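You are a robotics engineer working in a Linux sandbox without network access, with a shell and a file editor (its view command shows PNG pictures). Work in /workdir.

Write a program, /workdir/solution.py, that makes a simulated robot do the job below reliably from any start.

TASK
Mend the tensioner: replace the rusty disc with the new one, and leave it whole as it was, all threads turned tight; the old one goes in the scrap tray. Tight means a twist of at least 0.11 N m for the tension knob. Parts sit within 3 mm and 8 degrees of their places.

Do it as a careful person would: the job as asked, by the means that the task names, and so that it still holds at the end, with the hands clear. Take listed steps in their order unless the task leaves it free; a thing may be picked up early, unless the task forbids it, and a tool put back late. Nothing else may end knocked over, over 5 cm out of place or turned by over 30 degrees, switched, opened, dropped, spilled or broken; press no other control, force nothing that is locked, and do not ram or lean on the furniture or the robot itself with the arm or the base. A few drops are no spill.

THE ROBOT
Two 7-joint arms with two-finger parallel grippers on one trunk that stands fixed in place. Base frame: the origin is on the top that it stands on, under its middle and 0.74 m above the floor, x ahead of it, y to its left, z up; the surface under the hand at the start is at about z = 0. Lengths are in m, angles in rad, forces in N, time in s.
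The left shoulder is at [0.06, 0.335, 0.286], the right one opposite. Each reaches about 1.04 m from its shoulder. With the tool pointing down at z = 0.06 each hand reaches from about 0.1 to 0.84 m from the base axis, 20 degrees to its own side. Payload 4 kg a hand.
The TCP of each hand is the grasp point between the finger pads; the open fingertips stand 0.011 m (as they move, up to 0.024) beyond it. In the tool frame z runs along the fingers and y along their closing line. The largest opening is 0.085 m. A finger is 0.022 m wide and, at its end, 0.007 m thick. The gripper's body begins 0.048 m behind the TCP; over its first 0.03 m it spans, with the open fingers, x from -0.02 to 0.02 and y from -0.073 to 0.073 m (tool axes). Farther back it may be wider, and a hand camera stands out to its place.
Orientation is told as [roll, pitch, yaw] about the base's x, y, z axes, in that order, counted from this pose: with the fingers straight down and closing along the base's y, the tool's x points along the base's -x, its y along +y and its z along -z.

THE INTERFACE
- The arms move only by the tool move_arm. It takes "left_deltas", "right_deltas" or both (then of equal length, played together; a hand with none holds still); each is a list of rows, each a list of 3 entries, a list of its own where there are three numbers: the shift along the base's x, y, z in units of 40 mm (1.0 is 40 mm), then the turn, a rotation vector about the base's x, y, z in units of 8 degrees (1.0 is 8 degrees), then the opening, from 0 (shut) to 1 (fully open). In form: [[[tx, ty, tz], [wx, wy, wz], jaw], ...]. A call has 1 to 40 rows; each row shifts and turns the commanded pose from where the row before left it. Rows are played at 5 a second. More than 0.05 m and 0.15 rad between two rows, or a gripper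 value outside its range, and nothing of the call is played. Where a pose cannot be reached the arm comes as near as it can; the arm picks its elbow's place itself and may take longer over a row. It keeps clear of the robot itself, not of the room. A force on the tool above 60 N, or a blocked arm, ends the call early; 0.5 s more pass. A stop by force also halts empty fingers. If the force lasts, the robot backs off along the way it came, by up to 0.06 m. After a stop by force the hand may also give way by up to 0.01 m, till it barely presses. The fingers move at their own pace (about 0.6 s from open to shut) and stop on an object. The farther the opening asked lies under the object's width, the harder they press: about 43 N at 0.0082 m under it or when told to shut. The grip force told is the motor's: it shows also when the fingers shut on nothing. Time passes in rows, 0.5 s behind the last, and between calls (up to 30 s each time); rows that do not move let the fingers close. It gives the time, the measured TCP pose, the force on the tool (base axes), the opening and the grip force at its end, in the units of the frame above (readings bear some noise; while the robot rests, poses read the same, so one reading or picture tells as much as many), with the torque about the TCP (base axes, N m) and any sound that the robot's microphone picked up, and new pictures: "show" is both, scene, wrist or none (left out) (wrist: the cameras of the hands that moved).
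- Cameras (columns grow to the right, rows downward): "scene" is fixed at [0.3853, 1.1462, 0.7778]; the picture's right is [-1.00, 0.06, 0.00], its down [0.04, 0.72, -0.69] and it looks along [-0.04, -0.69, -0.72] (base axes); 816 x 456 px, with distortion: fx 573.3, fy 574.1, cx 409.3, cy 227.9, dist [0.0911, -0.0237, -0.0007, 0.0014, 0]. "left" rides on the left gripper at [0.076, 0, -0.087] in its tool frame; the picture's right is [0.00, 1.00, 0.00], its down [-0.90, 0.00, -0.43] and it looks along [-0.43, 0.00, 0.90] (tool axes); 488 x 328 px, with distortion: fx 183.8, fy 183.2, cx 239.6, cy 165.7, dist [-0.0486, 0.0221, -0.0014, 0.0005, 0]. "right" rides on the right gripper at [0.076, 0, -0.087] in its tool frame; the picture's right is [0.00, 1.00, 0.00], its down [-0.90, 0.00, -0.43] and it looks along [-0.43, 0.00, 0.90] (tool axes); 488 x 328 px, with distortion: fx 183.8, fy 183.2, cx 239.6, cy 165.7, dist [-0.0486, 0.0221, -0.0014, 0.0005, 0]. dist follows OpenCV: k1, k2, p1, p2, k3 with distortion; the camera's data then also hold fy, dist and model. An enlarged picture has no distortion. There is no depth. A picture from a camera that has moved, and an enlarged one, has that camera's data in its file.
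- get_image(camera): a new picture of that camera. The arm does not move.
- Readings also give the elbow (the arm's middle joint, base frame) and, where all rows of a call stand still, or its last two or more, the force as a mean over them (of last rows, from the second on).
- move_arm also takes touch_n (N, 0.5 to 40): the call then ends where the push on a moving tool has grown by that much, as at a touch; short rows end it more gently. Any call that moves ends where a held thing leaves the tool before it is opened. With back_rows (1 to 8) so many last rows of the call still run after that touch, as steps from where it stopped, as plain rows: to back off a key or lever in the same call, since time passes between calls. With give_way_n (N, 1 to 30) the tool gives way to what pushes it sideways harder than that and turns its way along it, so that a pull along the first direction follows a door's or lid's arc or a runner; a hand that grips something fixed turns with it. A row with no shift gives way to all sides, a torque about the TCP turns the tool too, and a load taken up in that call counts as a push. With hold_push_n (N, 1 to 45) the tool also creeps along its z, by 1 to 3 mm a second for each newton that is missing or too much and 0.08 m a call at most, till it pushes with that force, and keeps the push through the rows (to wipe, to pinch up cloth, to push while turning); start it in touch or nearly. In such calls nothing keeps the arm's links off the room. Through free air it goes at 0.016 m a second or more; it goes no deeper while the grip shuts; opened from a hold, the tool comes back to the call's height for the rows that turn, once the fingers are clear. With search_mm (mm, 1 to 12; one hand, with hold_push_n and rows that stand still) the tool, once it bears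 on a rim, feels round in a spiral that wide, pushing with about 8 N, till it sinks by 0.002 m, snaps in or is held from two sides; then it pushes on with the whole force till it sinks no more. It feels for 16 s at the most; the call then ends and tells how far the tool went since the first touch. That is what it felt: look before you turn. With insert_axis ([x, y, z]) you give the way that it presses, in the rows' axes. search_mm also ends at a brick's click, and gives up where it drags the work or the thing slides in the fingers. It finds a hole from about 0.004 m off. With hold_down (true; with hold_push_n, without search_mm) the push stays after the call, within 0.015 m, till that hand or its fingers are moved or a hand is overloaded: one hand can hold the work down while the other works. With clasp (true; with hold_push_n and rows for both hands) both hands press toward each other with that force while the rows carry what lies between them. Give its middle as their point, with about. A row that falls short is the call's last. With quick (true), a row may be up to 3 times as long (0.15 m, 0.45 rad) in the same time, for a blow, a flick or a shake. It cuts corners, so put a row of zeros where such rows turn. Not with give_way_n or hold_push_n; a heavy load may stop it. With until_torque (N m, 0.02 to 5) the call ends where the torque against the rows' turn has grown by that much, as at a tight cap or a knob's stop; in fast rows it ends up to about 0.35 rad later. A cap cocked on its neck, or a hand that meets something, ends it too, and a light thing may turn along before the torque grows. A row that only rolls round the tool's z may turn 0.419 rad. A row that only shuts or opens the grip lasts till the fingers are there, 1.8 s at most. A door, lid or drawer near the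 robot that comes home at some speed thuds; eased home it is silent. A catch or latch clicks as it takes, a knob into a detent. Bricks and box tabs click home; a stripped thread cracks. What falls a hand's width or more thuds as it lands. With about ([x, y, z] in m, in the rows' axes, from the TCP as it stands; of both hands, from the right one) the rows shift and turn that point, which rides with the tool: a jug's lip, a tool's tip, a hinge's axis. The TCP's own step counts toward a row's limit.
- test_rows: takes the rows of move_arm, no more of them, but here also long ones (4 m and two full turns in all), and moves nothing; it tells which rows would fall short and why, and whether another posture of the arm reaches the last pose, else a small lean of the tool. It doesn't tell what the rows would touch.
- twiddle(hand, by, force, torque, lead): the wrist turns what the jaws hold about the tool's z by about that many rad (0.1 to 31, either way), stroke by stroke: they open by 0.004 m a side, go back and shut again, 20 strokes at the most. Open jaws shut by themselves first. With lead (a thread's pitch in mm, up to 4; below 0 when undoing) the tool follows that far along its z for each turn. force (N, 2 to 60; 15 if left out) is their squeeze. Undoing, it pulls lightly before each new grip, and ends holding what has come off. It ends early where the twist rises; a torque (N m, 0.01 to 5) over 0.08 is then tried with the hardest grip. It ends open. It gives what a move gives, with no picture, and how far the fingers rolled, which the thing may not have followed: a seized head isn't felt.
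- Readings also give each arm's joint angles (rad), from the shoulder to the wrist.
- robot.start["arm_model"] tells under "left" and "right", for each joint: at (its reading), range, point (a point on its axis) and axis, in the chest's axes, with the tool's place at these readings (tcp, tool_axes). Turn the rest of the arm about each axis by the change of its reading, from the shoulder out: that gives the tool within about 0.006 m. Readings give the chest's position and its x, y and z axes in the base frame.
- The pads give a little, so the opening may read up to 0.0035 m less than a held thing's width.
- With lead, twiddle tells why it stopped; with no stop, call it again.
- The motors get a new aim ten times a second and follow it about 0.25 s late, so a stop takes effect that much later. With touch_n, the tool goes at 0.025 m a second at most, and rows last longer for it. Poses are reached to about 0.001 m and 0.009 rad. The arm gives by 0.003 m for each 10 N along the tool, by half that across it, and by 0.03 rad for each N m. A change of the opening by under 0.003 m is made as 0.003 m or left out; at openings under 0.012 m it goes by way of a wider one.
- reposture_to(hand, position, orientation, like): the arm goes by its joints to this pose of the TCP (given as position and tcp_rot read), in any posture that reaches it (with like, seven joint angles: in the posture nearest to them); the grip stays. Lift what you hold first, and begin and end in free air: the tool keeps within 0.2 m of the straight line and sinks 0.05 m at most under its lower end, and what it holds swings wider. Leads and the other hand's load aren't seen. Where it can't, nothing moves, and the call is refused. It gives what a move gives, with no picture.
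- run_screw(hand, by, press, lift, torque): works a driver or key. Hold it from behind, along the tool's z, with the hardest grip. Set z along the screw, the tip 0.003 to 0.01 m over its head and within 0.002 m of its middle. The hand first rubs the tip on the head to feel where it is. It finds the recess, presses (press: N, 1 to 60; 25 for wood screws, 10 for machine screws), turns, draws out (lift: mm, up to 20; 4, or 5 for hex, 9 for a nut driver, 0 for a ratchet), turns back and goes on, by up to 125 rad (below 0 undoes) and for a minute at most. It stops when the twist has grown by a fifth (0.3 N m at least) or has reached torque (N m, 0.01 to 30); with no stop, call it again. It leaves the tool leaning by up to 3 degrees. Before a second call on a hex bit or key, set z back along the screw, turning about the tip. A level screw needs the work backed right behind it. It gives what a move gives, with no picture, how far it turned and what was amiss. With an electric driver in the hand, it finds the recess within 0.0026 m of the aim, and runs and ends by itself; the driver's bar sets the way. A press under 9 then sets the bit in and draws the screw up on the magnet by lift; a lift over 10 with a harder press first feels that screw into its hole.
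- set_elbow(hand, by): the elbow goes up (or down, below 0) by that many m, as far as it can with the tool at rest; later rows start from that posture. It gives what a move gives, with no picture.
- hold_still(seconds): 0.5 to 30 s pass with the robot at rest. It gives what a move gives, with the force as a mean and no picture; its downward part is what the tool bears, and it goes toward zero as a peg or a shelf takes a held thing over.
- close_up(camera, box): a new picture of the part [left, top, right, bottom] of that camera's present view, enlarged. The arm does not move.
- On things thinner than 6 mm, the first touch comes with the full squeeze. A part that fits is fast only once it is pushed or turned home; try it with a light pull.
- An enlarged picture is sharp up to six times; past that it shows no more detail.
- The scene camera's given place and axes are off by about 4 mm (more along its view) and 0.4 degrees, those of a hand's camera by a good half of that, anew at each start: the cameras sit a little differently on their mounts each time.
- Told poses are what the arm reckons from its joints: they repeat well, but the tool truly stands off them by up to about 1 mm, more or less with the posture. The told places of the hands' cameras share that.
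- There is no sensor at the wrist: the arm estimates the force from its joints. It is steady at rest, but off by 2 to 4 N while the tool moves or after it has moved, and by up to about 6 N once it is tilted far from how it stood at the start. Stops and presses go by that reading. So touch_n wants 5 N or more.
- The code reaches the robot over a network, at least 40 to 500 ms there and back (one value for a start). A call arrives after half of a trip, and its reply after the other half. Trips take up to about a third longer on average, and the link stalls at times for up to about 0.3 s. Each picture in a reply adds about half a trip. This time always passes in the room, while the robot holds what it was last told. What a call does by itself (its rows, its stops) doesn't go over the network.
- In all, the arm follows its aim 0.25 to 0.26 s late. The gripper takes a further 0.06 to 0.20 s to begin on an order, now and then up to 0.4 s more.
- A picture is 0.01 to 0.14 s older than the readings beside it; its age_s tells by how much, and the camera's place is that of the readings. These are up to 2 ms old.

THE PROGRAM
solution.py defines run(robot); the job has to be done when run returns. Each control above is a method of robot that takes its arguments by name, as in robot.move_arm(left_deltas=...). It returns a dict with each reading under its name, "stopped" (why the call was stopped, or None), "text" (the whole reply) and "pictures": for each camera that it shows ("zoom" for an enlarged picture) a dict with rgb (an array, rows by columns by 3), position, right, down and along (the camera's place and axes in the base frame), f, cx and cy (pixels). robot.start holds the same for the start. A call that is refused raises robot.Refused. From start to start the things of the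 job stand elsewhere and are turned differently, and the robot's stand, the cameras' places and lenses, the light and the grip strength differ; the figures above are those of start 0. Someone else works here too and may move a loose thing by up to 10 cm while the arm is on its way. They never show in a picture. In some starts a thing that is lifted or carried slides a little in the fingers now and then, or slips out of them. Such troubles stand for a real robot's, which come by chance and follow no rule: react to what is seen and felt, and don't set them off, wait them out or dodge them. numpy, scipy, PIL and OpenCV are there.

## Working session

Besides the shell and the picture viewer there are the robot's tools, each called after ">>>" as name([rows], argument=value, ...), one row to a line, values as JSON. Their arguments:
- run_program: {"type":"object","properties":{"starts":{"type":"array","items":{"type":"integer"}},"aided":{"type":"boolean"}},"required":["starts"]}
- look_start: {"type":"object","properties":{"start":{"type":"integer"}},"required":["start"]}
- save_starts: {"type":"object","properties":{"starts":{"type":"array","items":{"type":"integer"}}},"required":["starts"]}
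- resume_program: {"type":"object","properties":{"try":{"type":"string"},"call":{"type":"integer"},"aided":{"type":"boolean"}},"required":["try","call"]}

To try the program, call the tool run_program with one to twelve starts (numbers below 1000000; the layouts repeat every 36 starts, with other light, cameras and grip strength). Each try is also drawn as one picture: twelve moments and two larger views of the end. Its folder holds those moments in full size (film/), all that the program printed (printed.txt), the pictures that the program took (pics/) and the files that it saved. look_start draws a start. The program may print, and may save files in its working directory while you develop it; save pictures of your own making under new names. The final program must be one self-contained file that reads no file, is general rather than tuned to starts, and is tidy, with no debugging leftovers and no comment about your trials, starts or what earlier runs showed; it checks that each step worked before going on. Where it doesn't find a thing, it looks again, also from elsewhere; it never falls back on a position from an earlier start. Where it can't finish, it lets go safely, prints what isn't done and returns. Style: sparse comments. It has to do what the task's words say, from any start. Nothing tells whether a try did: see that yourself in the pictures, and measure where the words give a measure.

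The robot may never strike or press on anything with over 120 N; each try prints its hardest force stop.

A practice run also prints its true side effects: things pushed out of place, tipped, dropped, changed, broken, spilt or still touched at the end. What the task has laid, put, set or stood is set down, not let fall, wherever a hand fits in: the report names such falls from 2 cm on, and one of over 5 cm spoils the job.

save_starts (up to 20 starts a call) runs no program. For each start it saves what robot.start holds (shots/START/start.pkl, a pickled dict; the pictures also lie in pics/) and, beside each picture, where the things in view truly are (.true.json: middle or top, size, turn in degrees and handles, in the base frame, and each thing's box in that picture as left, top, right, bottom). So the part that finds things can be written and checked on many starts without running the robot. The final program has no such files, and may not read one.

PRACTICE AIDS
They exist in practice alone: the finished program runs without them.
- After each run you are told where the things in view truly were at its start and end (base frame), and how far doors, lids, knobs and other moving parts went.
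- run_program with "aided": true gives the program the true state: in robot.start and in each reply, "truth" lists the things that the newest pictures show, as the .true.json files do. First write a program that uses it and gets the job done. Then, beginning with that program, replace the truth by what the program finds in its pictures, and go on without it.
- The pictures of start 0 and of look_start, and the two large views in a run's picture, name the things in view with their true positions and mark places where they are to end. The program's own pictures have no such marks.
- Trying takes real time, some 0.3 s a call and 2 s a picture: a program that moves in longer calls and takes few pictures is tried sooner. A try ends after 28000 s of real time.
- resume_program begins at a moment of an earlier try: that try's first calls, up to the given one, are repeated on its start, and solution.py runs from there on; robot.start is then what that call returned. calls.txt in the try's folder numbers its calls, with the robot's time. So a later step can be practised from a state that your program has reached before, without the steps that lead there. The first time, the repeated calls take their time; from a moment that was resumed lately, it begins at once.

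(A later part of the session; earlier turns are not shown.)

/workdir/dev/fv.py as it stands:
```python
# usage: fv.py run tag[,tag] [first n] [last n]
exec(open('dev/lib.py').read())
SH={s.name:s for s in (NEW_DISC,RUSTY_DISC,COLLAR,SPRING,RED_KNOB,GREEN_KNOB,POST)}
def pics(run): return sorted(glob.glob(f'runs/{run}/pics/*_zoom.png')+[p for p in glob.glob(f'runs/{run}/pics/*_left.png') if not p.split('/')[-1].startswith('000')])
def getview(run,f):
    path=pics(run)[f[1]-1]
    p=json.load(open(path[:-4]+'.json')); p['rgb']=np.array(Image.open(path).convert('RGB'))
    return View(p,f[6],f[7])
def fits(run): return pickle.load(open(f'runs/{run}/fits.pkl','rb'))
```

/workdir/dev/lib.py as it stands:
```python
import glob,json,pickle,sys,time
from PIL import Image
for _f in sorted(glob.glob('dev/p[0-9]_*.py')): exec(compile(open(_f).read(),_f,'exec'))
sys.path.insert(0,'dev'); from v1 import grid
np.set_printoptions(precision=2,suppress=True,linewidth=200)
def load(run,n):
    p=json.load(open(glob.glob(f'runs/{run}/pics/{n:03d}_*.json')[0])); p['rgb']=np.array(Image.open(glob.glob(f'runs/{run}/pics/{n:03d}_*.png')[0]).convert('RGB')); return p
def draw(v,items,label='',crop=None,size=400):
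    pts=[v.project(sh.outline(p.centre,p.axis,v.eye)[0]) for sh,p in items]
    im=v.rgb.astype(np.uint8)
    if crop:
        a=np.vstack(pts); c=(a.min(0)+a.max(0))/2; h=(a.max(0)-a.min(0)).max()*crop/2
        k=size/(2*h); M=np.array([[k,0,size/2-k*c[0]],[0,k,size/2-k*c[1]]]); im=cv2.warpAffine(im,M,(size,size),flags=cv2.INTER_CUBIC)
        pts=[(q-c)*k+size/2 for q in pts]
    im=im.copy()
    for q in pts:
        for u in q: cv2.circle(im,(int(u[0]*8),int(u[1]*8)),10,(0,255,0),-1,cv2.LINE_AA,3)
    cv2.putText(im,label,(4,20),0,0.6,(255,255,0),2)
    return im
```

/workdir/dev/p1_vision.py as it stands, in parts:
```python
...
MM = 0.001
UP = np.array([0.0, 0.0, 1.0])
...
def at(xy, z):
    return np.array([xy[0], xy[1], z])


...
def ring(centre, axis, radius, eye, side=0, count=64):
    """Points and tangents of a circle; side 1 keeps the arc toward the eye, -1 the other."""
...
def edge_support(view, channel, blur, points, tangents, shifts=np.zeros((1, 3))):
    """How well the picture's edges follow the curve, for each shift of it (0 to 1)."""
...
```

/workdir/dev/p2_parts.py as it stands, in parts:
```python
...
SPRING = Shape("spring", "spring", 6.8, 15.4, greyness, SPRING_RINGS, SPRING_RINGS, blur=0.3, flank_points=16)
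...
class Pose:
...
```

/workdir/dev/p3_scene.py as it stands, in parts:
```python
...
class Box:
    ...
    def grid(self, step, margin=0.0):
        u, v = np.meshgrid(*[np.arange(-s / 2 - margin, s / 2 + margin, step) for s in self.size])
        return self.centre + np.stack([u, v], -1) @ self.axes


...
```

View /workdir/pics/a.png

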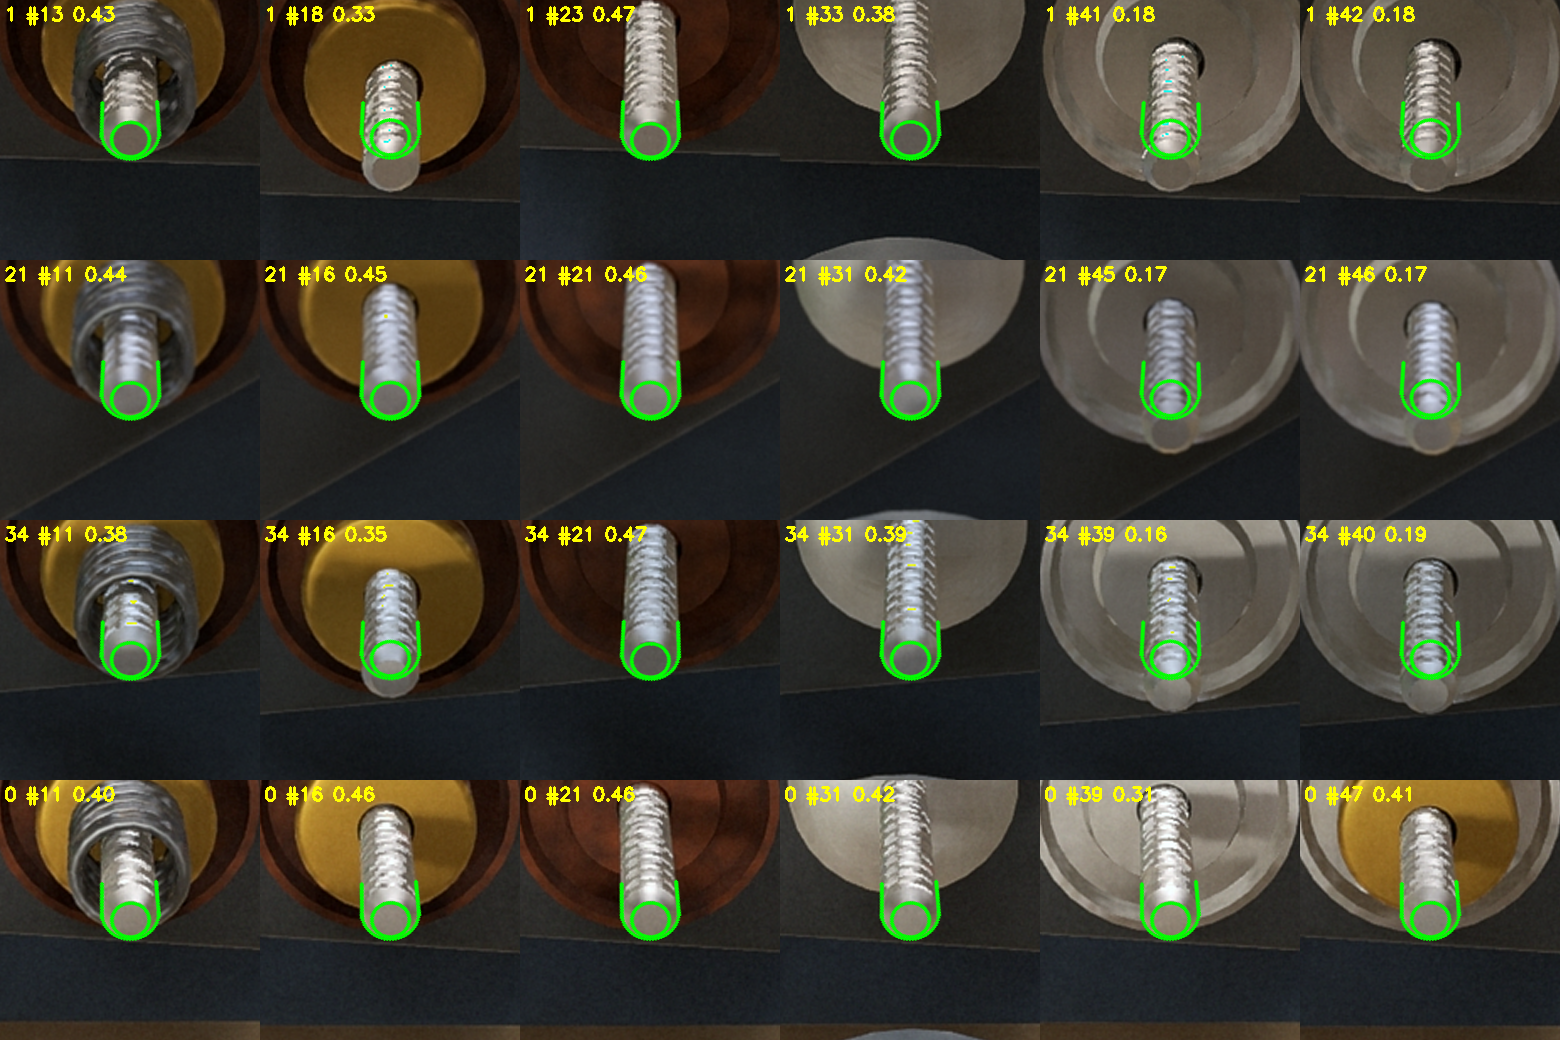

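```bash
cd /workdir && sed -n '/STEP put on the collar/,$p' runs/011_start21/dbg.txt | cut -c1-230 | head -40; echo; sed -n '/STEP put on the spring/,/STEP put on the red/p' runs/011_start10/dbg.txt | cut -c1-230
```

```text
 375.5 c111 STEP put on the collar
 377.0 c112    mv [373.7 502.7 128.3] err [0.3 0.1 0.3] yaw -0.81 lean 0 w 60.1 F (0.9 -0.2 0.5) j7 -1.39   
 378.2 c114    mv [314.7 564.9 127.7] err [-0.3  0.6 -0.3] yaw -0.81 lean 0 w 60.1 F (0.3 -0.3 -1.3) j7 -1.15   
 378.2 c115 #35 inspect collar [[335.4 542.4  13.7] ax[0.   0.02 1.  ] s0.62] E[-0.6 -0.6  0.7] tilt0 0.619
 378.2 c115 #36 inspect collar [[335.4 542.4  13.7] ax[0.   0.02 1.  ] s0.62] E[-0.6 -0.6  0.7] tilt0 0.619
 379.8 c116    mv [335.4 541.8 127.6] err [-0.  -0.6 -0.4] yaw -0.81 lean 0 w 34.0 F (-0.3 0.3 -1.8) j7 -1.25   
 383.6 c117    mv [335.9 542.4  49.4] err [ 0.5  0.  -0.8] yaw -0.81 lean 0 w 34.0 F (-0.6 0.7 0.3) j7 -1.07 {'touch_n': 10}  
 383.6 c118 #37 near collar [[331.8 540.4  13. ] ax[0. 0. 1.] s0.04] E[31.8 74.4  0. ] tilt0
 383.6 c118 TROUBLE put on the collar it is no longer there
 385.5 c119    mv [336.  542.7 127.6] err [ 0.4  0.3 -0.4] yaw -0.81 lean 0 w 34.0 F (0.7 0.4 -0.7) j7 -1.24   
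 386.6 c120    mv [374.1 501.8 127.6] err [ 0.8 -0.7 -0.4] yaw -0.81 lean 0 w 60.1 F (-0.3 1.6 -0.6) j7 -1.41   
 387.8 c122    mv [314.1 564.3 127.7] err [-0.7  0.1 -0.3] yaw -0.81 lean 0 w 60.1 F (1 1 -0.2) j7 -1.15   
 387.8 c123 #38 inspect collar [[338.3 551.6  16.9] ax[-0.05 -0.01  1.  ] s0.03] E[38.3 85.6  3.9] tilt0 0
 387.8 c123 #39 inspect collar [[338.3 551.6  16.9] ax[-0.05 -0.01  1.  ] s0.03] E[38.3 85.6  3.9] tilt0 0
 390.4 c124    mv [334.1 499.3 300.5] err [-0.4 -0.8  0.5] yaw -0.81 lean 0 w 60.1 F (0.1 0.9 -1.4) j7 -1.72   
 390.4 c125 guesses collar ([[298.9 463.5  13. ] ax[0. 0. 1.] s0.72])
 392.5 c126    mv [336.7 424.3 127. ] err [-0.1  0.7 -1. ] yaw -0.81 lean 0 w 60.1 F (1.8 -0.1 -0.7) j7 -1.68   
 393.7 c128    mv [277.3 485.5 127.9] err [-1.   0.2 -0.1] yaw -0.81 lean 0 w 60.1 F (1.4 -0.2 -0.1) j7 -1.39   
 393.7 c129 #41 inspect collar [[299.7 464.9  13.7] ax[-0.01  0.01  1.  ] s0.61] E[-0.3 -1.1  0.7] tilt0 0.619
 393.7 c129 #42 inspect collar [[299.7 464.9  13.7] ax[-0.01  0.01  1.  ] s0.61] E[-0.3 -1.1  0.7] tilt0 0.619
 395.3 c130    mv [300.2 464.3 127.5] err [ 0.4 -0.7 -0.5] yaw -0.99 lean 0 w 34.0 F (-0.4 0.6 -2) j7 -1.36   
 399.1 c131    mv [299.4 464.7  49.6] err [-0.4 -0.3 -0.6] yaw -0.98 lean 0 w 34.0 F (2.4 -0.9 -1.3) j7 -1.07 {'touch_n': 10}  
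 399.1 c132 #43 near collar [[300.1 465.3  13. ] ax[0. 0. 1.] s0.64] E[ 0.1 -0.7  0. ] tilt0
 401.0 c133    mv [299.7 465.2  34.2] err [-0.4 -0.1  0. ] yaw -0.98 lean 0 w 34.0 F (1.4 -0.7 -1.2) j7 -1.03 {'touch_n': 8}  
 402.8 c134    mv [300.7 465.5  34.3] err [0.7 0.2 0.1] yaw -0.98 lean 0 w 22.1 F (1.8 -0.4 -0.8) j7 -1.03   
 402.8 c135 #44 gripped collar [[300.5 465.9  13. ] ax[0. 0. 1.] s0.58] E[-0.5 -0.1  0. ] tilt0
 404.3 c136    mv [300.4 465.4  49.4] err [0.2 0.1 0.2] yaw -0.98 lean 0 w 22.1 F (0.4 0.8 -3) j7 -1.07   
 406.1 c137    mv [299.5 464.9 127.9] err [-0.7 -0.4 -0.1] yaw -0.98 lean 0 w 22.1 F (1.9 -0.7 -2.5) j7 -1.34   
 408.0 c138    mv [459.1 573.6 126.8] err [ 0.5  0.5 -1.2] yaw -0.81 lean 0 w 22.1 F (1.1 -0.5 -0.7) j7 -1.4   
 408.0 c139 #45 post post [[444.9 587.   75. ] ax[0. 0. 1.] s0.17] 
 408.0 c139 TROUBLE put on the collar the post is not where it was
 408.9 c140    mv [459.1 573.2 128.3] err [0.5 0.1 0.3] yaw -0.81 lean 0 w 22.1 F (0.8 0.2 -0.8) j7 -1.4   
 408.9 c141 #46 post post [[444.7 587.3  75. ] ax[0. 0. 1.] s0.17] 
 408.9 c141 TROUBLE put on the collar the post is not where it was
 409.8 c142    mv [459.  573.2 128.1] err [0.4 0.1 0.1] yaw -0.81 lean 0 w 22.1 F (0.7 0.3 -0.9) j7 -1.4   
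 409.8 c143 #47 post post [[445.  587.3  75. ] ax[0. 0. 1.] s0.15] 
 409.8 c143 TROUBLE put on the collar the post is not where it was
 410.7 c144    mv [459.  573.2 128.1] err [0.4 0.1 0.1] yaw -0.81 lean 0 w 22.1 F (0.7 0.1 -0.9) j7 -1.4   
 410.7 c145 #48 post post [[445.  587.2  75. ] ax[0. 0. 1.] s0.16] 
 410.7 c145 TROUBLE put on the collar the post is not where it was

 398.4 c133 STEP put on the spring
 399.9 c134    mv [444.7 519.4 127.7] err [ 0.  -0.5 -0.3] yaw -0.70 lean 1 w 60.5 F (-1.3 -1.2 -0.2) j7 -1.4   
 401.1 c136    mv [379.6 575.3 127.8] err [ 0.2  0.9 -0.2] yaw -0.70 lean 0 w 60.5 F (-1.3 -1.3 0.3) j7 -1.2   
 401.1 c137 #43 inspect spring [[404.1 553.8  11.7] ax[-0.05  0.04  1.  ] s0.43] E[ 2.1 -1.2 -5.3] tilt0 0.694
 401.1 c137 #44 inspect spring [[404.1 553.8  11.7] ax[-0.05  0.04  1.  ] s0.43] E[ 2.1 -1.2 -5.3] tilt0 0.694
 402.7 c138    mv [403.2 553.9 127.5] err [-0.  -0.4 -0.5] yaw -0.70 lean 0 w 25.7 F (-0.5 -0.1 0.5) j7 -1.28   
 406.3 c139    mv [403.2 554.5  54.2] err [-0.   0.2  0.6] yaw -0.70 lean 0 w 25.7 F (-0.2 -0.7 -0.6) j7 -1.15 {'touch_n': 10}  
 406.3 c140 #45 near spring [[404.4 552.8  12.5] ax[0. 0. 1.] s0.44] E[ 2.4 -2.2 -4.5] tilt0
 408.6 c141    mv [403.9 552.5  33. ] err [-0.5 -0.3  2.8] yaw -0.70 lean 0 w 25.7 F (-1.7 -0.8 6) j7 -1.1 {'touch_n': 8}  
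 409.9 c142    mv [404.  552.2  33.4] err [-0.2 -0.5  2.3] yaw -0.70 lean 0 w 13.6 F (-2.1 -0.4 7.3) j7 -1.1   
 409.9 c143 #46 gripped spring [[405.  552.2  12.5] ax[0. 0. 1.] s0.42] E[ 3.  -1.8 -4.5] tilt1
 411.4 c144    mv [404.2 552.   46.4] err [ 0.  -0.6 -0.4] yaw -0.70 lean 0 w 13.6 F (-1.5 -0.5 -0.7) j7 -1.13   
 413.1 c145    mv [404.3 552.3 128.5] err [ 0.1 -0.1  0.5] yaw -0.70 lean 0 w 13.6 F (-1.2 -0.3 -0.7) j7 -1.28   
 414.3 c146    mv [327.7 520.4 127.5] err [-0.9  0.  -0.5] yaw -0.70 lean 0 w 13.6 F (-0.2 0.4 -0.3) j7 -1.23   
 414.3 c147 #47 post post [[316.8 530.1  75. ] ax[0. 0. 1.] s0.51] 
 414.3 c148 #48 hold spring [[329.1 520.2 106.6] ax[-0. -0.  1.] s0.39] E[ 3.1 -1.8 -4.4] tilt1 [-0.35  0.05  0.  ] free [ 3.08 -0.   -4.4 ] 2.65 0.439
 416.0 c149    mv [315.1 530.1 112.7] err [-0.3 -0.2  0.1] yaw -0.69 lean 0 w 13.6 F (-0.2 -0.3 -0.1) j7 -1.15   
 416.0 c150 #49 hold spring [[313.9 528.8  91.8] ax[ 0. -0.  1.] s0.26] E[ 0.9 -3.2 -4.2] tilt1 [ 1.2  -2.44  0.  ] free [ 7.57 -1.58 -9.44] 5.68 0.285
 417.5 c151    mv [323.3 526.7 102.9] err [0.2 0.8 0.4] yaw -0.69 lean 6 w 13.6 F (-3.8 -0.3 1.9) j7 -1.27   
 417.5 c152 #50 hold spring [[318.4 531.6  92.2] ax[ 0. -0.  1.] s0.32] E[-1.6  2.6  5.2] tilt6 [-0.69  1.51 -0.07] free [-1.49  1.32  1.79] 6.33 0.392
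 418.5 c153    mv [323.  524.9 103.3] err [ 0.6  0.  -0.3] yaw -0.69 lean 12 w 13.6 F (-1.4 -0.4 -0.8) j7 -1.39   
 418.5 c154 #51 hold spring [[317.2 530.5  91.4] ax[0.   0.01 1.  ] s0.40] E[-1.8  1.5  3.4] tilt12 [0.38 0.17 0.08] free [-0.59  0.1   1.44] 0.431 0.407
 420.9 c155    mv [322.5 524.8  96. ] err [ 0.1 -0.1 -0.1] yaw -0.69 lean 12 w 13.6 F (-0.8 0.7 0) j7 -1.38 {'touch_n': 6}  
 420.9 c155 thread 2 [ 0.11 -0.07 -3.6 ]
 423.6 c156    mv [322.1 525.9  80.2] err [-0.3  1.1  8.5] yaw -0.69 lean 12 w 13.6 F (-0.7 -0.7 0) j7 -1.35 {'touch_n': 7} stopped in row 10 (left hand): the force on the tool changed by as much as was asked; the  
 423.6 c156 slide [-0.32  1.05  5.5 ]
 424.7 c157    mv [322.1 525.8  80.3] err [-0.3  1.   8.6] yaw -0.69 lean 12 w 13.6 F (-1.7 -0.6 2) j7 -1.35 {'touch_n': 7} stopped in row 3 (left hand): the force on the tool changed by as much as was asked; the c 
 424.7 c157 slide [-0.32  0.95  5.6 ]
 425.9 c158    mv [322.1 525.7  80.2] err [-0.3  0.9  8.5] yaw -0.69 lean 12 w 13.6 F (-1 -0.2 0.7) j7 -1.35 {'touch_n': 7} stopped in row 3 (left hand): the force on the tool changed by as much as was asked; the c 
 425.9 c158 slide [-0.32  0.85  5.5 ]
 427.1 c159    mv [322.1 525.7  80.2] err [-0.3  0.9  8.5] yaw -0.69 lean 12 w 13.6 F (-1.7 0.1 0.3) j7 -1.35 {'touch_n': 7} stopped in row 3 (left hand): the force on the tool changed by as much as was asked; the c 
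 427.1 c159 slide [-0.32  0.85  5.5 ]
 427.1 c159 TROUBLE put on the spring it does not slide down the post
 428.5 c160    mv [322.6 525.  127.5] err [ 0.4 -0.5 -0.5] yaw -0.69 lean 12 w 13.6 F (-1.4 0.1 -0.2) j7 -1.43   
 429.4 c161    mv [328.5 520.5 127.6] err [ 0.2 -0.  -0.4] yaw -0.69 lean 0 w 13.6 F (-0.8 -0.6 -0.5) j7 -1.23   
 429.4 c162 #52 post post [[316.8 529.9  75. ] ax[0. 0. 1.] s0.49] 
 429.4 c163 #53 hold spring [[324.7 524.1 114.3] ax[-0.16  0.13  0.98] s0.41] E[-1.3  2.1  2.3] tilt2 [-0.19 -0.28 -0.  ] free [-0.16 -0.29 -0.2 ] 13.5 0.414
 431.4 c164    mv [323.9 524.6 104.1] err [1.2 0.  0.5] yaw -0.69 lean 12 w 13.6 F (-0.1 -0.2 0.8) j7 -1.4   
 431.4 c165 #54 hold spring [[317.8 530.2  92.2] ax[-0. -0.  1.] s0.40] E[-1.2  1.2  3.2] tilt10 [0.44 0.07 0.09] free [ 0.43  0.07 -0.02] 1.6 0.41
 433.8 c166    mv [323.1 524.4  95.7] err [ 0.4 -0.2 -0.4] yaw -0.69 lean 12 w 13.6 F (-2 0.4 0.2) j7 -1.39 {'touch_n': 6}  
 433.8 c166 thread 0 [ 0.41 -0.16 -3.94]
 436.6 c167    mv [322.4 525.   80. ] err [-0.4  0.5  8. ] yaw -0.69 lean 12 w 13.6 F (-1.1 0.4 1.7) j7 -1.36 {'touch_n': 7} stopped in row 12 (left hand): the force on the tool changed by as much as was asked; the  
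 436.6 c167 slide [-0.41  0.49  5.03]
 437.9 c168    mv [322.4 525.   80. ] err [-0.4  0.5  8. ] yaw -0.69 lean 12 w 13.6 F (-0.6 0.3 1.4) j7 -1.36 {'touch_n': 7} stopped in row 3 (left hand): the force on the tool changed by as much as was asked; the c 
 437.9 c168 slide [-0.41  0.49  5.03]
 439.1 c169    mv [322.5 525.1  80. ] err [-0.3  0.6  8. ] yaw -0.69 lean 12 w 13.6 F (-2.2 0.1 -0.1) j7 -1.36 {'touch_n': 7} stopped in row 3 (left hand): the force on the tool changed by as much as was asked; the c 
 439.1 c169 slide [-0.31  0.59  5.03]
 440.3 c170    mv [322.5 525.   80. ] err [-0.3  0.5  8. ] yaw -0.69 lean 12 w 13.6 F (-2.7 0 0.1) j7 -1.36 {'touch_n': 7} stopped in row 3 (left hand): the force on the tool changed by as much as was asked; the c 
 440.3 c170 slide [-0.31  0.49  5.03]
 440.3 c170 TROUBLE put on the spring it does not slide down the post
 441.6 c171    mv [323.1 523.9 128. ] err [ 0.6 -1.   0. ] yaw -0.69 lean 12 w 13.6 F (-1.1 0 0.6) j7 -1.44   
 442.6 c172    mv [328.8 520.1 127.9] err [ 0.4 -0.1 -0.1] yaw -0.69 lean 0 w 13.6 F (-1.4 -0.2 -0.5) j7 -1.22   
 442.6 c173 #55 post post [[316.7 530.   75. ] ax[0. 0. 1.] s0.51] 
 442.6 c174 #56 hold spring [[324.6 524.1 114.4] ax[-0.17  0.14  0.98] s0.40] E[-1.4  2.1  2.4] tilt4 [ 0.26  0.02 -0.  ] free [0.16 0.05 0.05] 14 0.408
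 444.5 c175    mv [322.9 523.5 103.3] err [-0.1 -0.7 -0.3] yaw -0.69 lean 12 w 13.6 F (-0.8 -0.3 0) j7 -1.4   
 444.5 c176 #57 hold spring [[316.9 529.   91.4] ax[-0. -0.  1.] s0.39] E[-1.1  1.   3.4] tilt8 [-0.52 -0.05 -0.11] free [-0.25 -0.05 -0.24] 2.35 0.39
 446.9 c177    mv [323.2 523.7  96.3] err [ 0.2 -0.5  0.2] yaw -0.69 lean 12 w 13.6 F (-0.3 -0.7 0.7) j7 -1.39 {'touch_n': 6}  
 446.9 c177 thread 0 [ 0.18 -0.53 -3.28]
 449.7 c178    mv [322.9 524.9  79.9] err [-0.2  0.8  8.5] yaw -0.69 lean 12 w 13.6 F (-1.4 0.2 2) j7 -1.36 {'touch_n': 7} stopped in row 11 (left hand): the force on the tool changed by as much as was asked; the  
 449.7 c178 slide [-0.17  0.83  5.46]
 450.9 c179    mv [323.  524.9  79.9] err [-0.1  0.8  8.5] yaw -0.69 lean 12 w 13.6 F (-1.8 0.1 2.8) j7 -1.36 {'touch_n': 7} stopped in row 3 (left hand): the force on the tool changed by as much as was asked; the c 
 450.9 c179 slide [-0.07  0.83  5.46]
 452.1 c180    mv [323.  524.9  79.9] err [-0.1  0.8  8.5] yaw -0.69 lean 12 w 13.6 F (-0.5 0.4 2.5) j7 -1.36 {'touch_n': 7} stopped in row 3 (left hand): the force on the tool changed by as much as was asked; the c 
 452.1 c180 slide [-0.07  0.83  5.46]
 453.4 c181    mv [323.  524.9  79.9] err [-0.1  0.8  8.5] yaw -0.69 lean 12 w 13.6 F (-0.1 -0.6 2.7) j7 -1.36 {'touch_n': 7} stopped in row 3 (left hand): the force on the tool changed by as much as was asked; the c 
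 453.4 c181 slide [-0.07  0.83  5.46]
 453.4 c181 TROUBLE put on the spring it does not slide down the post
 454.7 c182    mv [323.  523.4 128.1] err [-0.  -1.3  0.1] yaw -0.69 lean 12 w 13.6 F (-0.5 -0.5 0.4) j7 -1.45   
 455.7 c183    mv [328.8 519.7 128. ] err [ 0.6 -0.7  0. ] yaw -0.69 lean 0 w 13.6 F (-1.1 0.1 -0.5) j7 -1.23   
 455.7 c184 #58 post post [[317. 530.  75.] ax[0. 0. 1.] s0.52] 
 455.7 c185 #59 hold spring [[324.6 524.  114.7] ax[-0.16  0.13  0.98] s0.39] E[-1.4  2.   2.7] tilt4 [0.59 0.24 0.  ] free [-2.86  0.13  4.31] 4.28 0.438
 457.7 c186    mv [323.3 523.8 103.4] err [ 0.  -0.2 -0.1] yaw -0.69 lean 12 w 13.6 F (-0.4 -0.1 0.4) j7 -1.4   
 457.7 c187 #60 hold spring [[317.8 528.9  91.7] ax[0. 0. 1.] s0.32] E[-0.2  0.9  3.7] tilt8 [-1.13 -0.21 -0.25] free [-3.54 -0.14  4.16] 6.72 0.426
 458.9 c188    mv [320.  527.  108.8] err [ 0.1  0.  -0.1] yaw -0.69 lean 6 w 13.6 F (-0.1 0.1 0.8) j7 -1.27   
 458.9 c189 #61 hold spring [[317.4 530.2  91.6] ax[0. 0. 1.] s0.40] E[ 0.4  0.2 -1.4] tilt1 [-0.07  0.45 -0.01] free [ 0.86  0.51 -1.39] 2.23 0.408
 461.4 c190    mv [320.2 526.7 101.6] err [ 0.3 -0.3  0.2] yaw -0.69 lean 6 w 13.6 F (-0.7 -1 -1) j7 -1.26 {'touch_n': 6}  
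 461.4 c190 thread 1 [ 0.32 -0.29 -3.26]
 464.8 c191    mv [319.5 527.1  80.1] err [-0.5  0.2  3.4] yaw -0.69 lean 6 w 13.6 F (-1.1 -1 0.3) j7 -1.21 {'touch_n': 7} stopped in row 13 (left hand): the force on the tool changed by as much as was asked; the  
 464.8 c191 slide [-0.48  0.2   0.41]
 465.9 c192    mv [319.5 527.1  80. ] err [-0.3  0.1 -0.1] yaw -0.69 lean 6 w 25.7 F (-0.6 -0.8 -0.5) j7 -1.21   
 467.3 c193    mv [320.1 527.2 127.9] err [ 0.4  0.2 -0.1] yaw -0.69 lean 6 w 25.7 F (-0.2 -0.1 0.3) j7 -1.32   
 468.1 c194    mv [328.7 520.6 127.4] err [ 0.1  0.2 -0.6] yaw -0.70 lean 0 w 25.7 F (-0.5 -0.5 -0.6) j7 -1.23   
 468.1 c195 #62 seated spring [[315.8 530.   62.7] ax[0. 0. 1.] s0.51] E[-0.2  0.  -0.3] tilt0 0.887
 468.1 c195 STEP put on the red knob
```

```bash
cd /workdir && for r in 0 4 10; do sed -n '/STEP put on the red/,$p' runs/011_start$r/dbg.txt | grep -v ' mv '| cut -c1-250; done; grep -h ' thread \| slide ' runs/011*/dbg.txt | awk '{$1="";$2="";printf "%s;",$0}'; grep -h "hardest" runs/011*/printed.txt; ls runs/011_start0
```

```text
 503.9 c157 STEP put on the red knob
 508.4 c161 #51 inspect red knob [[611.6 644.5  17.8] ax[-0.    0.01  1.  ] s0.45] E[ 0.6 -1.5  0.8] tilt0 1
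 508.4 c161 #52 inspect red knob [[611.6 644.5  17.8] ax[-0.    0.01  1.  ] s0.45] E[ 0.6 -1.5  0.8] tilt0 1
 514.7 c164 #53 near red knob [[611.6 644.9  17. ] ax[0. 0. 1.] s0.48] E[ 0.6 -1.1  0. ] tilt0
 519.7 c167 #54 gripped red knob [[612. 645.  17.] ax[0. 0. 1.] s0.37] E[ 1. -1.  0.] tilt0
 525.8 c171 #55 post post [[559.4 577.4  75. ] ax[0. 0. 1.] s0.35] 
 525.8 c172 #56 hold red knob [[571.  567.7 111.1] ax[0.01 0.   1.  ] s0.38] E[-0.  -0.3  0.1] tilt0 [0.41 0.15 0.  ] free [-0.62  0.16  1.05] 3.57 0.387
 529.0 c174 #57 hold red knob [[559.5 577.   91.2] ax[0.01 0.   1.  ] s0.38] E[ 0.5 -1.  -0.8] tilt0 [-0.26 -0.37  0.  ] free [-0.15 -0.26 -0.4 ] 4.89 0.389
 532.3 c175 thread 0 [ 0.14  0.33 -4.2 ]
 534.1 c176 slide [0.1  0.23 5.21]
 535.9 c177 slide [0.1  0.23 5.21]
 537.6 c178 slide [0.1  0.23 5.21]
 539.4 c179 slide [0.1  0.23 5.21]
 605.9 c180 twiddle {'by': 31, 'force': 25, 'lead': 1.0, 'torque': 0.28} [560.5 576.7 101.1] 0.0388 18 None (fingers rolled: 17.977 strokes: 6)
 665.6 c181 twiddle {'by': 31, 'force': 25, 'lead': 1.0, 'torque': 0.28} [560.4 576.6 100.9] 0.0388 12.6 None (fingers rolled: 12.566 strokes: 5)
 717.6 c182 twiddle {'by': 31, 'force': 25, 'lead': 1.0, 'torque': 0.28} [561.4 575.8 101.8] 0.0392 7.4 the twist at the wrist rose to the torque asked for (fingers rolled: 7.4 strokes: 5)
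 729.6 c183 twiddle {'by': 31, 'force': 25, 'lead': 1.0, 'torque': 0.28} [561.6 575.9 101.9] 0.04 0.017 the twist at the wrist rose to the torque asked for (fingers rolled: 0.017 strokes: 2)
 735.6 c186 #58 seated red knob [[561.  575.5  78. ] ax[0. 0. 1.] s0.44] E[ 1.  -1.5  0. ] tilt0 1
 738.2 c187 END
 430.6 c158 STEP put on the red knob
 433.5 c162 #52 inspect red knob [[486.5 612.4  15.8] ax[-0.   -0.02  1.  ] s0.44] E[ 0.5  0.4 -1.2] tilt0 0.974
 433.5 c162 #53 inspect red knob [[486.5 612.4  15.8] ax[-0.   -0.02  1.  ] s0.44] E[ 0.5  0.4 -1.2] tilt0 0.974
 438.4 c165 #54 near red knob [[486.1 612.4  17. ] ax[0. 0. 1.] s0.47] E[0.1 0.4 0. ] tilt0
 442.1 c168 #55 gripped red knob [[486.6 612.9  17. ] ax[0. 0. 1.] s0.36] E[0.6 0.9 0. ] tilt0
 446.7 c172 #56 post post [[410.8 641.7  75. ] ax[0. 0. 1.] s0.38] 
 446.7 c173 #57 hold red knob [[422.6 633.5 111.4] ax[-0. -0.  1.] s0.38] E[-0.4  0.5  0.4] tilt0 [ 0.4  -0.85 -0.  ] free [ 0.18 -0.83  0.34] 1.67 0.38
 448.7 c175 #58 hold red knob [[410.7 641.2  92. ] ax[-0.  0.  1.] s0.38] E[-0.3  0.2 -0. ] tilt1 [0.04 0.11 0.  ] free [-0.08  0.12  0.22] 0.913 0.381
 451.2 c176 thread 0 [ 0.03 -0.48 -3.65]
 452.6 c177 slide [ 0.02 -0.34  5.25]
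 453.9 c178 slide [ 0.02 -0.34  5.25]
 455.2 c179 slide [ 0.02 -0.34  5.25]
 456.5 c180 slide [ 0.02 -0.34  5.25]
 523.5 c181 twiddle {'by': 31, 'force': 25, 'lead': 1.0, 'torque': 0.28} [411.9 641.4  97.6] 0.0389 18 None (fingers rolled: 17.977 strokes: 6)
 582.9 c182 twiddle {'by': 31, 'force': 25, 'lead': 1.0, 'torque': 0.28} [412.3 641.1  96.9] 0.0389 12.6 None (fingers rolled: 12.566 strokes: 5)
 634.4 c183 twiddle {'by': 31, 'force': 25, 'lead': 1.0, 'torque': 0.28} [412.1 641.3  95.9] 0.0396 7.4 the twist at the wrist rose to the torque asked for (fingers rolled: 7.4 strokes: 5)
 646.2 c184 twiddle {'by': 31, 'force': 25, 'lead': 1.0, 'torque': 0.28} [411.7 641.4  95.8] 0.0401 0.017 the twist at the wrist rose to the torque asked for (fingers rolled: 0.017 strokes: 2)
 651.8 c187 #59 seated red knob [[412.  641.9  78. ] ax[0. 0. 1.] s0.45] E[-0.   0.9  0. ] tilt0 1
 653.6 c188 END
 468.1 c195 STEP put on the red knob
 470.9 c199 #63 inspect red knob [[315.1 448.5  14.3] ax[-0.01  0.02  1.  ] s0.44] E[ 1.1 -1.5 -2.7] tilt0 0.988
 470.9 c199 #64 inspect red knob [[315.1 448.5  14.3] ax[-0.01  0.02  1.  ] s0.44] E[ 1.1 -1.5 -2.7] tilt0 0.988
 475.9 c202 #65 near red knob [[315.4 449.4  14.5] ax[0. 0. 1.] s0.46] E[ 1.4 -0.6 -2.5] tilt0
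 479.7 c205 #66 gripped red knob [[314.9 448.8  14.5] ax[0. 0. 1.] s0.33] E[ 0.9 -1.2 -2.5] tilt0
 484.0 c209 #67 post post [[316.7 529.8  75. ] ax[0. 0. 1.] s0.44] 
 484.0 c210 #68 hold red knob [[330.7 519.2 109. ] ax[0. 0. 1.] s0.33] E[ 2.7 -1.8 -5. ] tilt0 [-2.2  -0.12  0.  ] free [ 1.63  0.2  -5.39] 2.72 0.405
 486.1 c212 #69 hold red knob [[317.6 529.2  91.5] ax[-0. -0.  1.] s0.42] E[ 0.6  0.2 -0.5] tilt3 [-0.24 -0.29  0.01] free [-0.18 -0.27 -0.12] 0.603 0.418
 488.4 c213 thread 0 [ 0.44  0.33 -2.91]
 489.6 c214 slide [0.11 0.13 5.9 ]
 490.9 c215 slide [0.11 0.23 5.9 ]
 492.0 c216 slide [0.11 0.23 5.9 ]
 493.2 c217 slide [0.11 0.23 5.9 ]
 559.3 c218 twiddle {'by': 31, 'force': 25, 'lead': 1.0, 'torque': 0.28} [317.7 529.6  93.1] 0.0387 18 None (fingers rolled: 17.977 strokes: 6)
 619.4 c219 twiddle {'by': 31, 'force': 25, 'lead': 1.0, 'torque': 0.28} [318.7 529.3  91.4] 0.0387 12.9 None (fingers rolled: 12.915 strokes: 5)
 670.8 c220 twiddle {'by': 31, 'force': 25, 'lead': 1.0, 'torque': 0.28} [318.5 528.5  90.1] 0.0397 6.96 the twist at the wrist rose to the torque asked for (fingers rolled: 6.964 strokes: 5)
 682.9 c221 twiddle {'by': 31, 'force': 25, 'lead': 1.0, 'torque': 0.28} [318.8 528.3  90.1] 0.04 0.017 the twist at the wrist rose to the torque asked for (fingers rolled: 0.017 strokes: 2)
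 688.4 c224 #70 seated red knob [[318.6 528.6  78. ] ax[0. 0. 1.] s0.44] E[0.6 0.6 0. ] tilt0 1
 690.0 c225 END
  twiddle {'by': -31, 'force': 40, 'lead': -1.0} [559.5 577.3 105.3] 0.0256 -3.14 it has come off its thread and is still held (fingers rolled: -3.142 strokes: 2);  thread 0 [-0.1 0.14 -3.6 ];  slide [0.13 0.9 0.03];  thread 0 [-0.6 -0.08 -3.3 ];  slide [ 0.48 -0.15 -0.16];  thread 0 [ 0.59 0.41 -3.6 ];  slide [ 0.12 0.28 -0.17];  thread 0 [ 0.14 0.33 -4.2 ];  slide [0.1 0.23 5.21];  slide [0.1 0.23 5.21];  slide [0.1 0.23 5.21];  slide [0.1 0.23 5.21];  twiddle {'by': -31, 'force': 40, 'lead': -1.0} [455.3 547.7 107.9] 0.0255 -12.6 it has come off its thread and is still held (fingers rolled: -12.566 strokes: 5);  thread 0 [-0.06 -0.38 -3.67];  slide [ 0.36 0.13 -0.9 ];  twiddle {'by': -31, 'force': 40, 'lead': -1.0} [316.8 529.5 104.5] 0.0257 -12.6 it has come off its thread and is still held (fingers rolled: -12.566 strokes: 5);  thread 0 [-0.07 0.6 -3.2 ];  slide [0.15 0.52 0.01];  thread 0 [ 0.16 -0.74 -3.3 ];  slide [0.31 0.18 0.04];  thread 2 [ 0.11 -0.07 -3.6 ];  slide [-0.32 1.05 5.5 ];  slide [-0.32 0.95 5.6 ];  slide [-0.32 0.85 5.5 ];  slide [-0.32 0.85 5.5 ];  TROUBLE put on the spring it does not slide down the post;  thread 0 [ 0.41 -0.16 -3.94];  slide [-0.41 0.49 5.03];  slide [-0.41 0.49 5.03];  slide [-0.31 0.59 5.03];  slide [-0.31 0.49 5.03];  TROUBLE put on the spring it does not slide down the post;  thread 0 [ 0.18 -0.53 -3.28];  slide [-0.17 0.83 5.46];  slide [-0.07 0.83 5.46];  slide [-0.07 0.83 5.46];  slide [-0.07 0.83 5.46];  TROUBLE put on the spring it does not slide down the post;  thread 1 [ 0.32 -0.29 -3.26];  slide [-0.48 0.2 0.41];  thread 0 [ 0.44 0.33 -2.91];  slide [0.11 0.13 5.9 ];  slide [0.11 0.23 5.9 ];  slide [0.11 0.23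 5.9 ];  slide [0.11 0.23 5.9 ];  twiddle {'by': -31, 'force': 40, 'lead': -1.0} [447.4 584.2 108.7] 0.0257 -3.14 it has come off its thread and is still held (fingers rolled: -3.142 strokes: 2);  thread 0 [-0.22 0.07 -2.96];  slide [-0.45 0.15 0.52];  twiddle {'by': -31, 'force': 40, 'lead': -1.0} [398.1 608.5 105.9] 0.0265 -12.6 it has come off its thread and is still held (fingers rolled: -12.566 strokes: 5);  thread 0 [ 0.23 0.23 -3.26];  slide [ 0.36 0.26 -0.39];  twiddle {'by': -31, 'force': 40, 'lead': -1.0} [411. 640.5 107.6] 0.0257 -12.6 it has come off its thread and is still held (fingers rolled: -12.566 strokes: 5);  thread 1 [ 0.31 -0.14 -3.78];  slide [ 0.21 0.1 -1.37];  thread 0 [-0.06 0.59 -3.5 ];  slide [ 0.06 0.51 -0.1 ];  thread 0 [ 0.11 -0.01 -2.91];  slide [ 0.18 0.4 -0. ];  thread 0 [ 0.03 -0.48 -3.65];  slide [ 0.02 -0.34 5.25];  slide [ 0.02 -0.34 5.25];  slide [ 0.02 -0.34 5.25];  slide [ 0.02 -0.34 5.25];calls.txt
dbg.txt
film
film.png
fits.pkl
pics
printed.txt
solution.py
```

```bash
cd /workdir && cat > /tmp/a.py <<'E'
exec(open('dev/fv.py').read())
ims=[]
for run in ['011_start10','011_start4','011_start34']:
    F=[f for f in fits(run) if f[2]=='spring' and f[0] in('inspect','near','gripped','hold')]
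    for f in F[:8]:
        v=getview(run,f)
        T=[t for t in f[10] if t['name']=='tension spring']; t=min(T,key=lambda t:np.linalg.norm(t['centre']-f[3]))
        ims.append(draw(v,[(SPRING,Pose(f[3],f[4]))],f'{run[9:]} #{f[1]} {f[0]} {f[5]:.2f}',crop=1.7,size=260))
grid(ims,8,200)
E
python3 /tmp/a.py
```

```text
(no output)
```

View /workdir/pics/a.png

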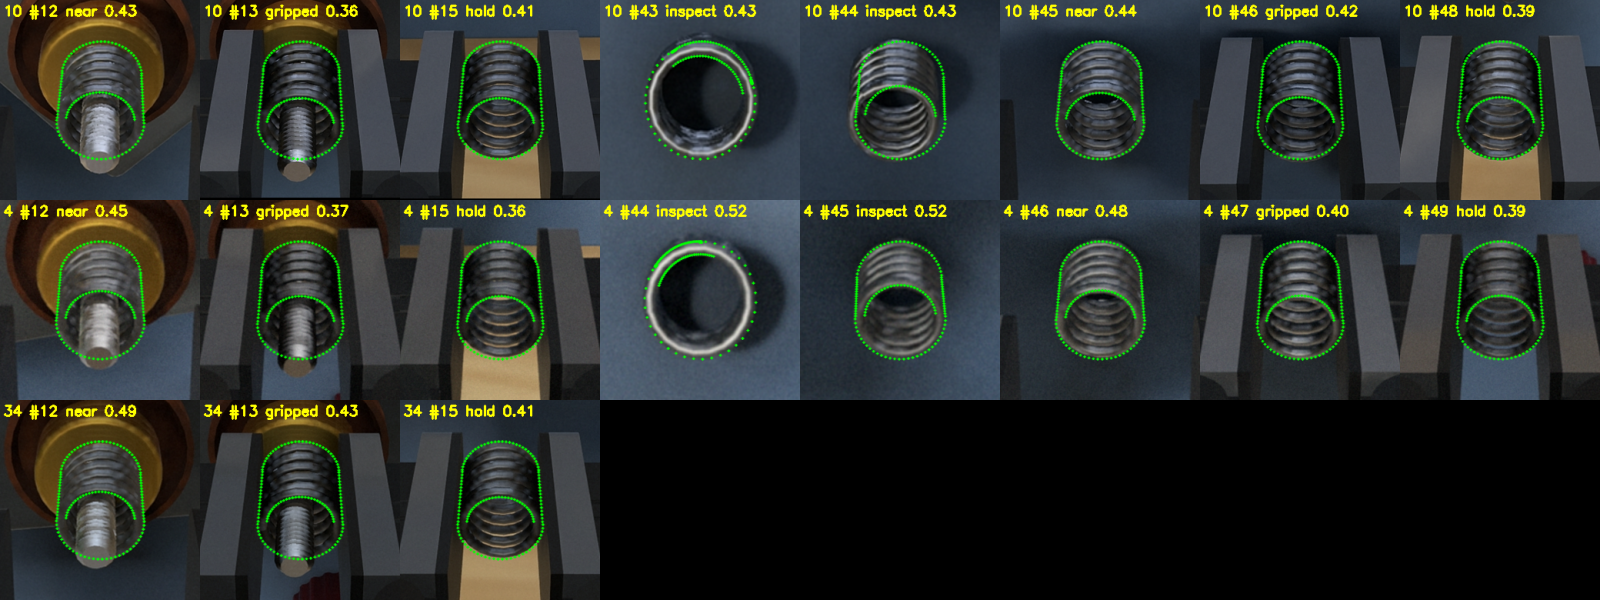

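```bash
cd /workdir && cat > /tmp/a.py <<'E'
exec(open('dev/fv.py').read())
ims=[]
for run,ns in [('011_start0',[31,51,52,58]),('011_start4',[32,52,30,31])]:
    F={f[1]:f for f in fits(run)}
    for n in ns:
        if n in F: ims.append(getview(run,F[n]).rgb.astype(np.uint8))
grid(ims,4,400)
E
python3 /tmp/a.py; python3 -c "
import json,glob
for t in json.load(open(glob.glob('/workdir/shots/0/pics/*left.true.json')[0])): print(t)" | cut -c1-300
```

```text
time_s
things
```

View /workdir/pics/a.png

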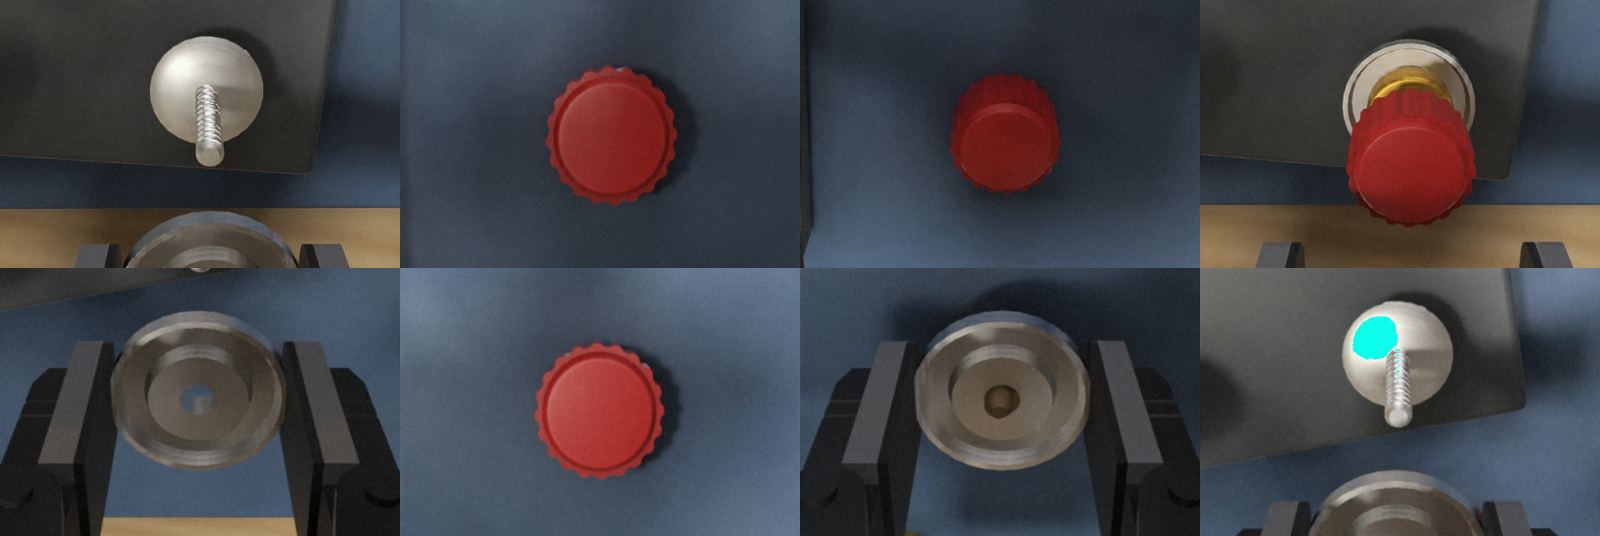

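```bash
cd /workdir && cat > /tmp/a.py <<'E'
exec(open('dev/fv.py').read())
T={}
for d in sorted(glob.glob('shots/*'),key=lambda s:int(s.split('/')[1])):
    for f in glob.glob(d+'/pics/*.true.json'):
        for t in json.load(open(f))['things']:
            T.setdefault(t['name'],{})[d]=t
for k,v in T.items(): print(k,len(v),sorted(set(t.get('tilt') for t in v.values())), list(v.values())[0].get('size'))
for run,n in [('011_start0',31),('011_start4',31),('011_start1',33),('011_start21',31),('011_start34',31),('011_start10',31)]:
    f=[f for f in fits(run) if f[1]==n and f[0]=='post'][0]; v=getview(run,f)
    best=[]
    for r in np.arange(14,18.6,0.25):
        for z in np.arange(33,42,0.5):
            p,t=ring(at(f[3],z*MM),UP,r*MM,v.eye)
            best.append((edge_support(v,shades,0.2*MM,p,t)[0],r,z))
    print(run,np.array(max(best)))
E
python3 /tmp/a.py
```

```text
tensioner plate 34 [0] [0.15, 0.076, 0.071]
disc 34 [0] [0.034, 0.034, 0.006]
pressure collar 34 [0] [0.022, 0.021, 0.008]
tension spring 21 [0] [0.014, 0.013, 0.015]
tension knob 34 [0] [0.027, 0.026, 0.016]
rusty disc 34 [0] [0.034, 0.034, 0.006]
scrap 34 [None] [0.094, 0.074]
scrap tray 34 [0] [0.1, 0.08, 0.022]
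tensioner leaflet 34 [0] [0.42, 0.193, 0.265]
repair board 34 [0] [0.48, 0.24, 0.031]
011_start0 [ 0.53 15.   39.  ]
011_start4 [ 0.53 15.   38.5 ]
011_start1 [ 0.57 15.   38.5 ]
011_start21 [ 0.53 15.   38.5 ]
011_start34 [ 0.57 15.   39.  ]
011_start10 [ 0.47 15.   39.  ]
```

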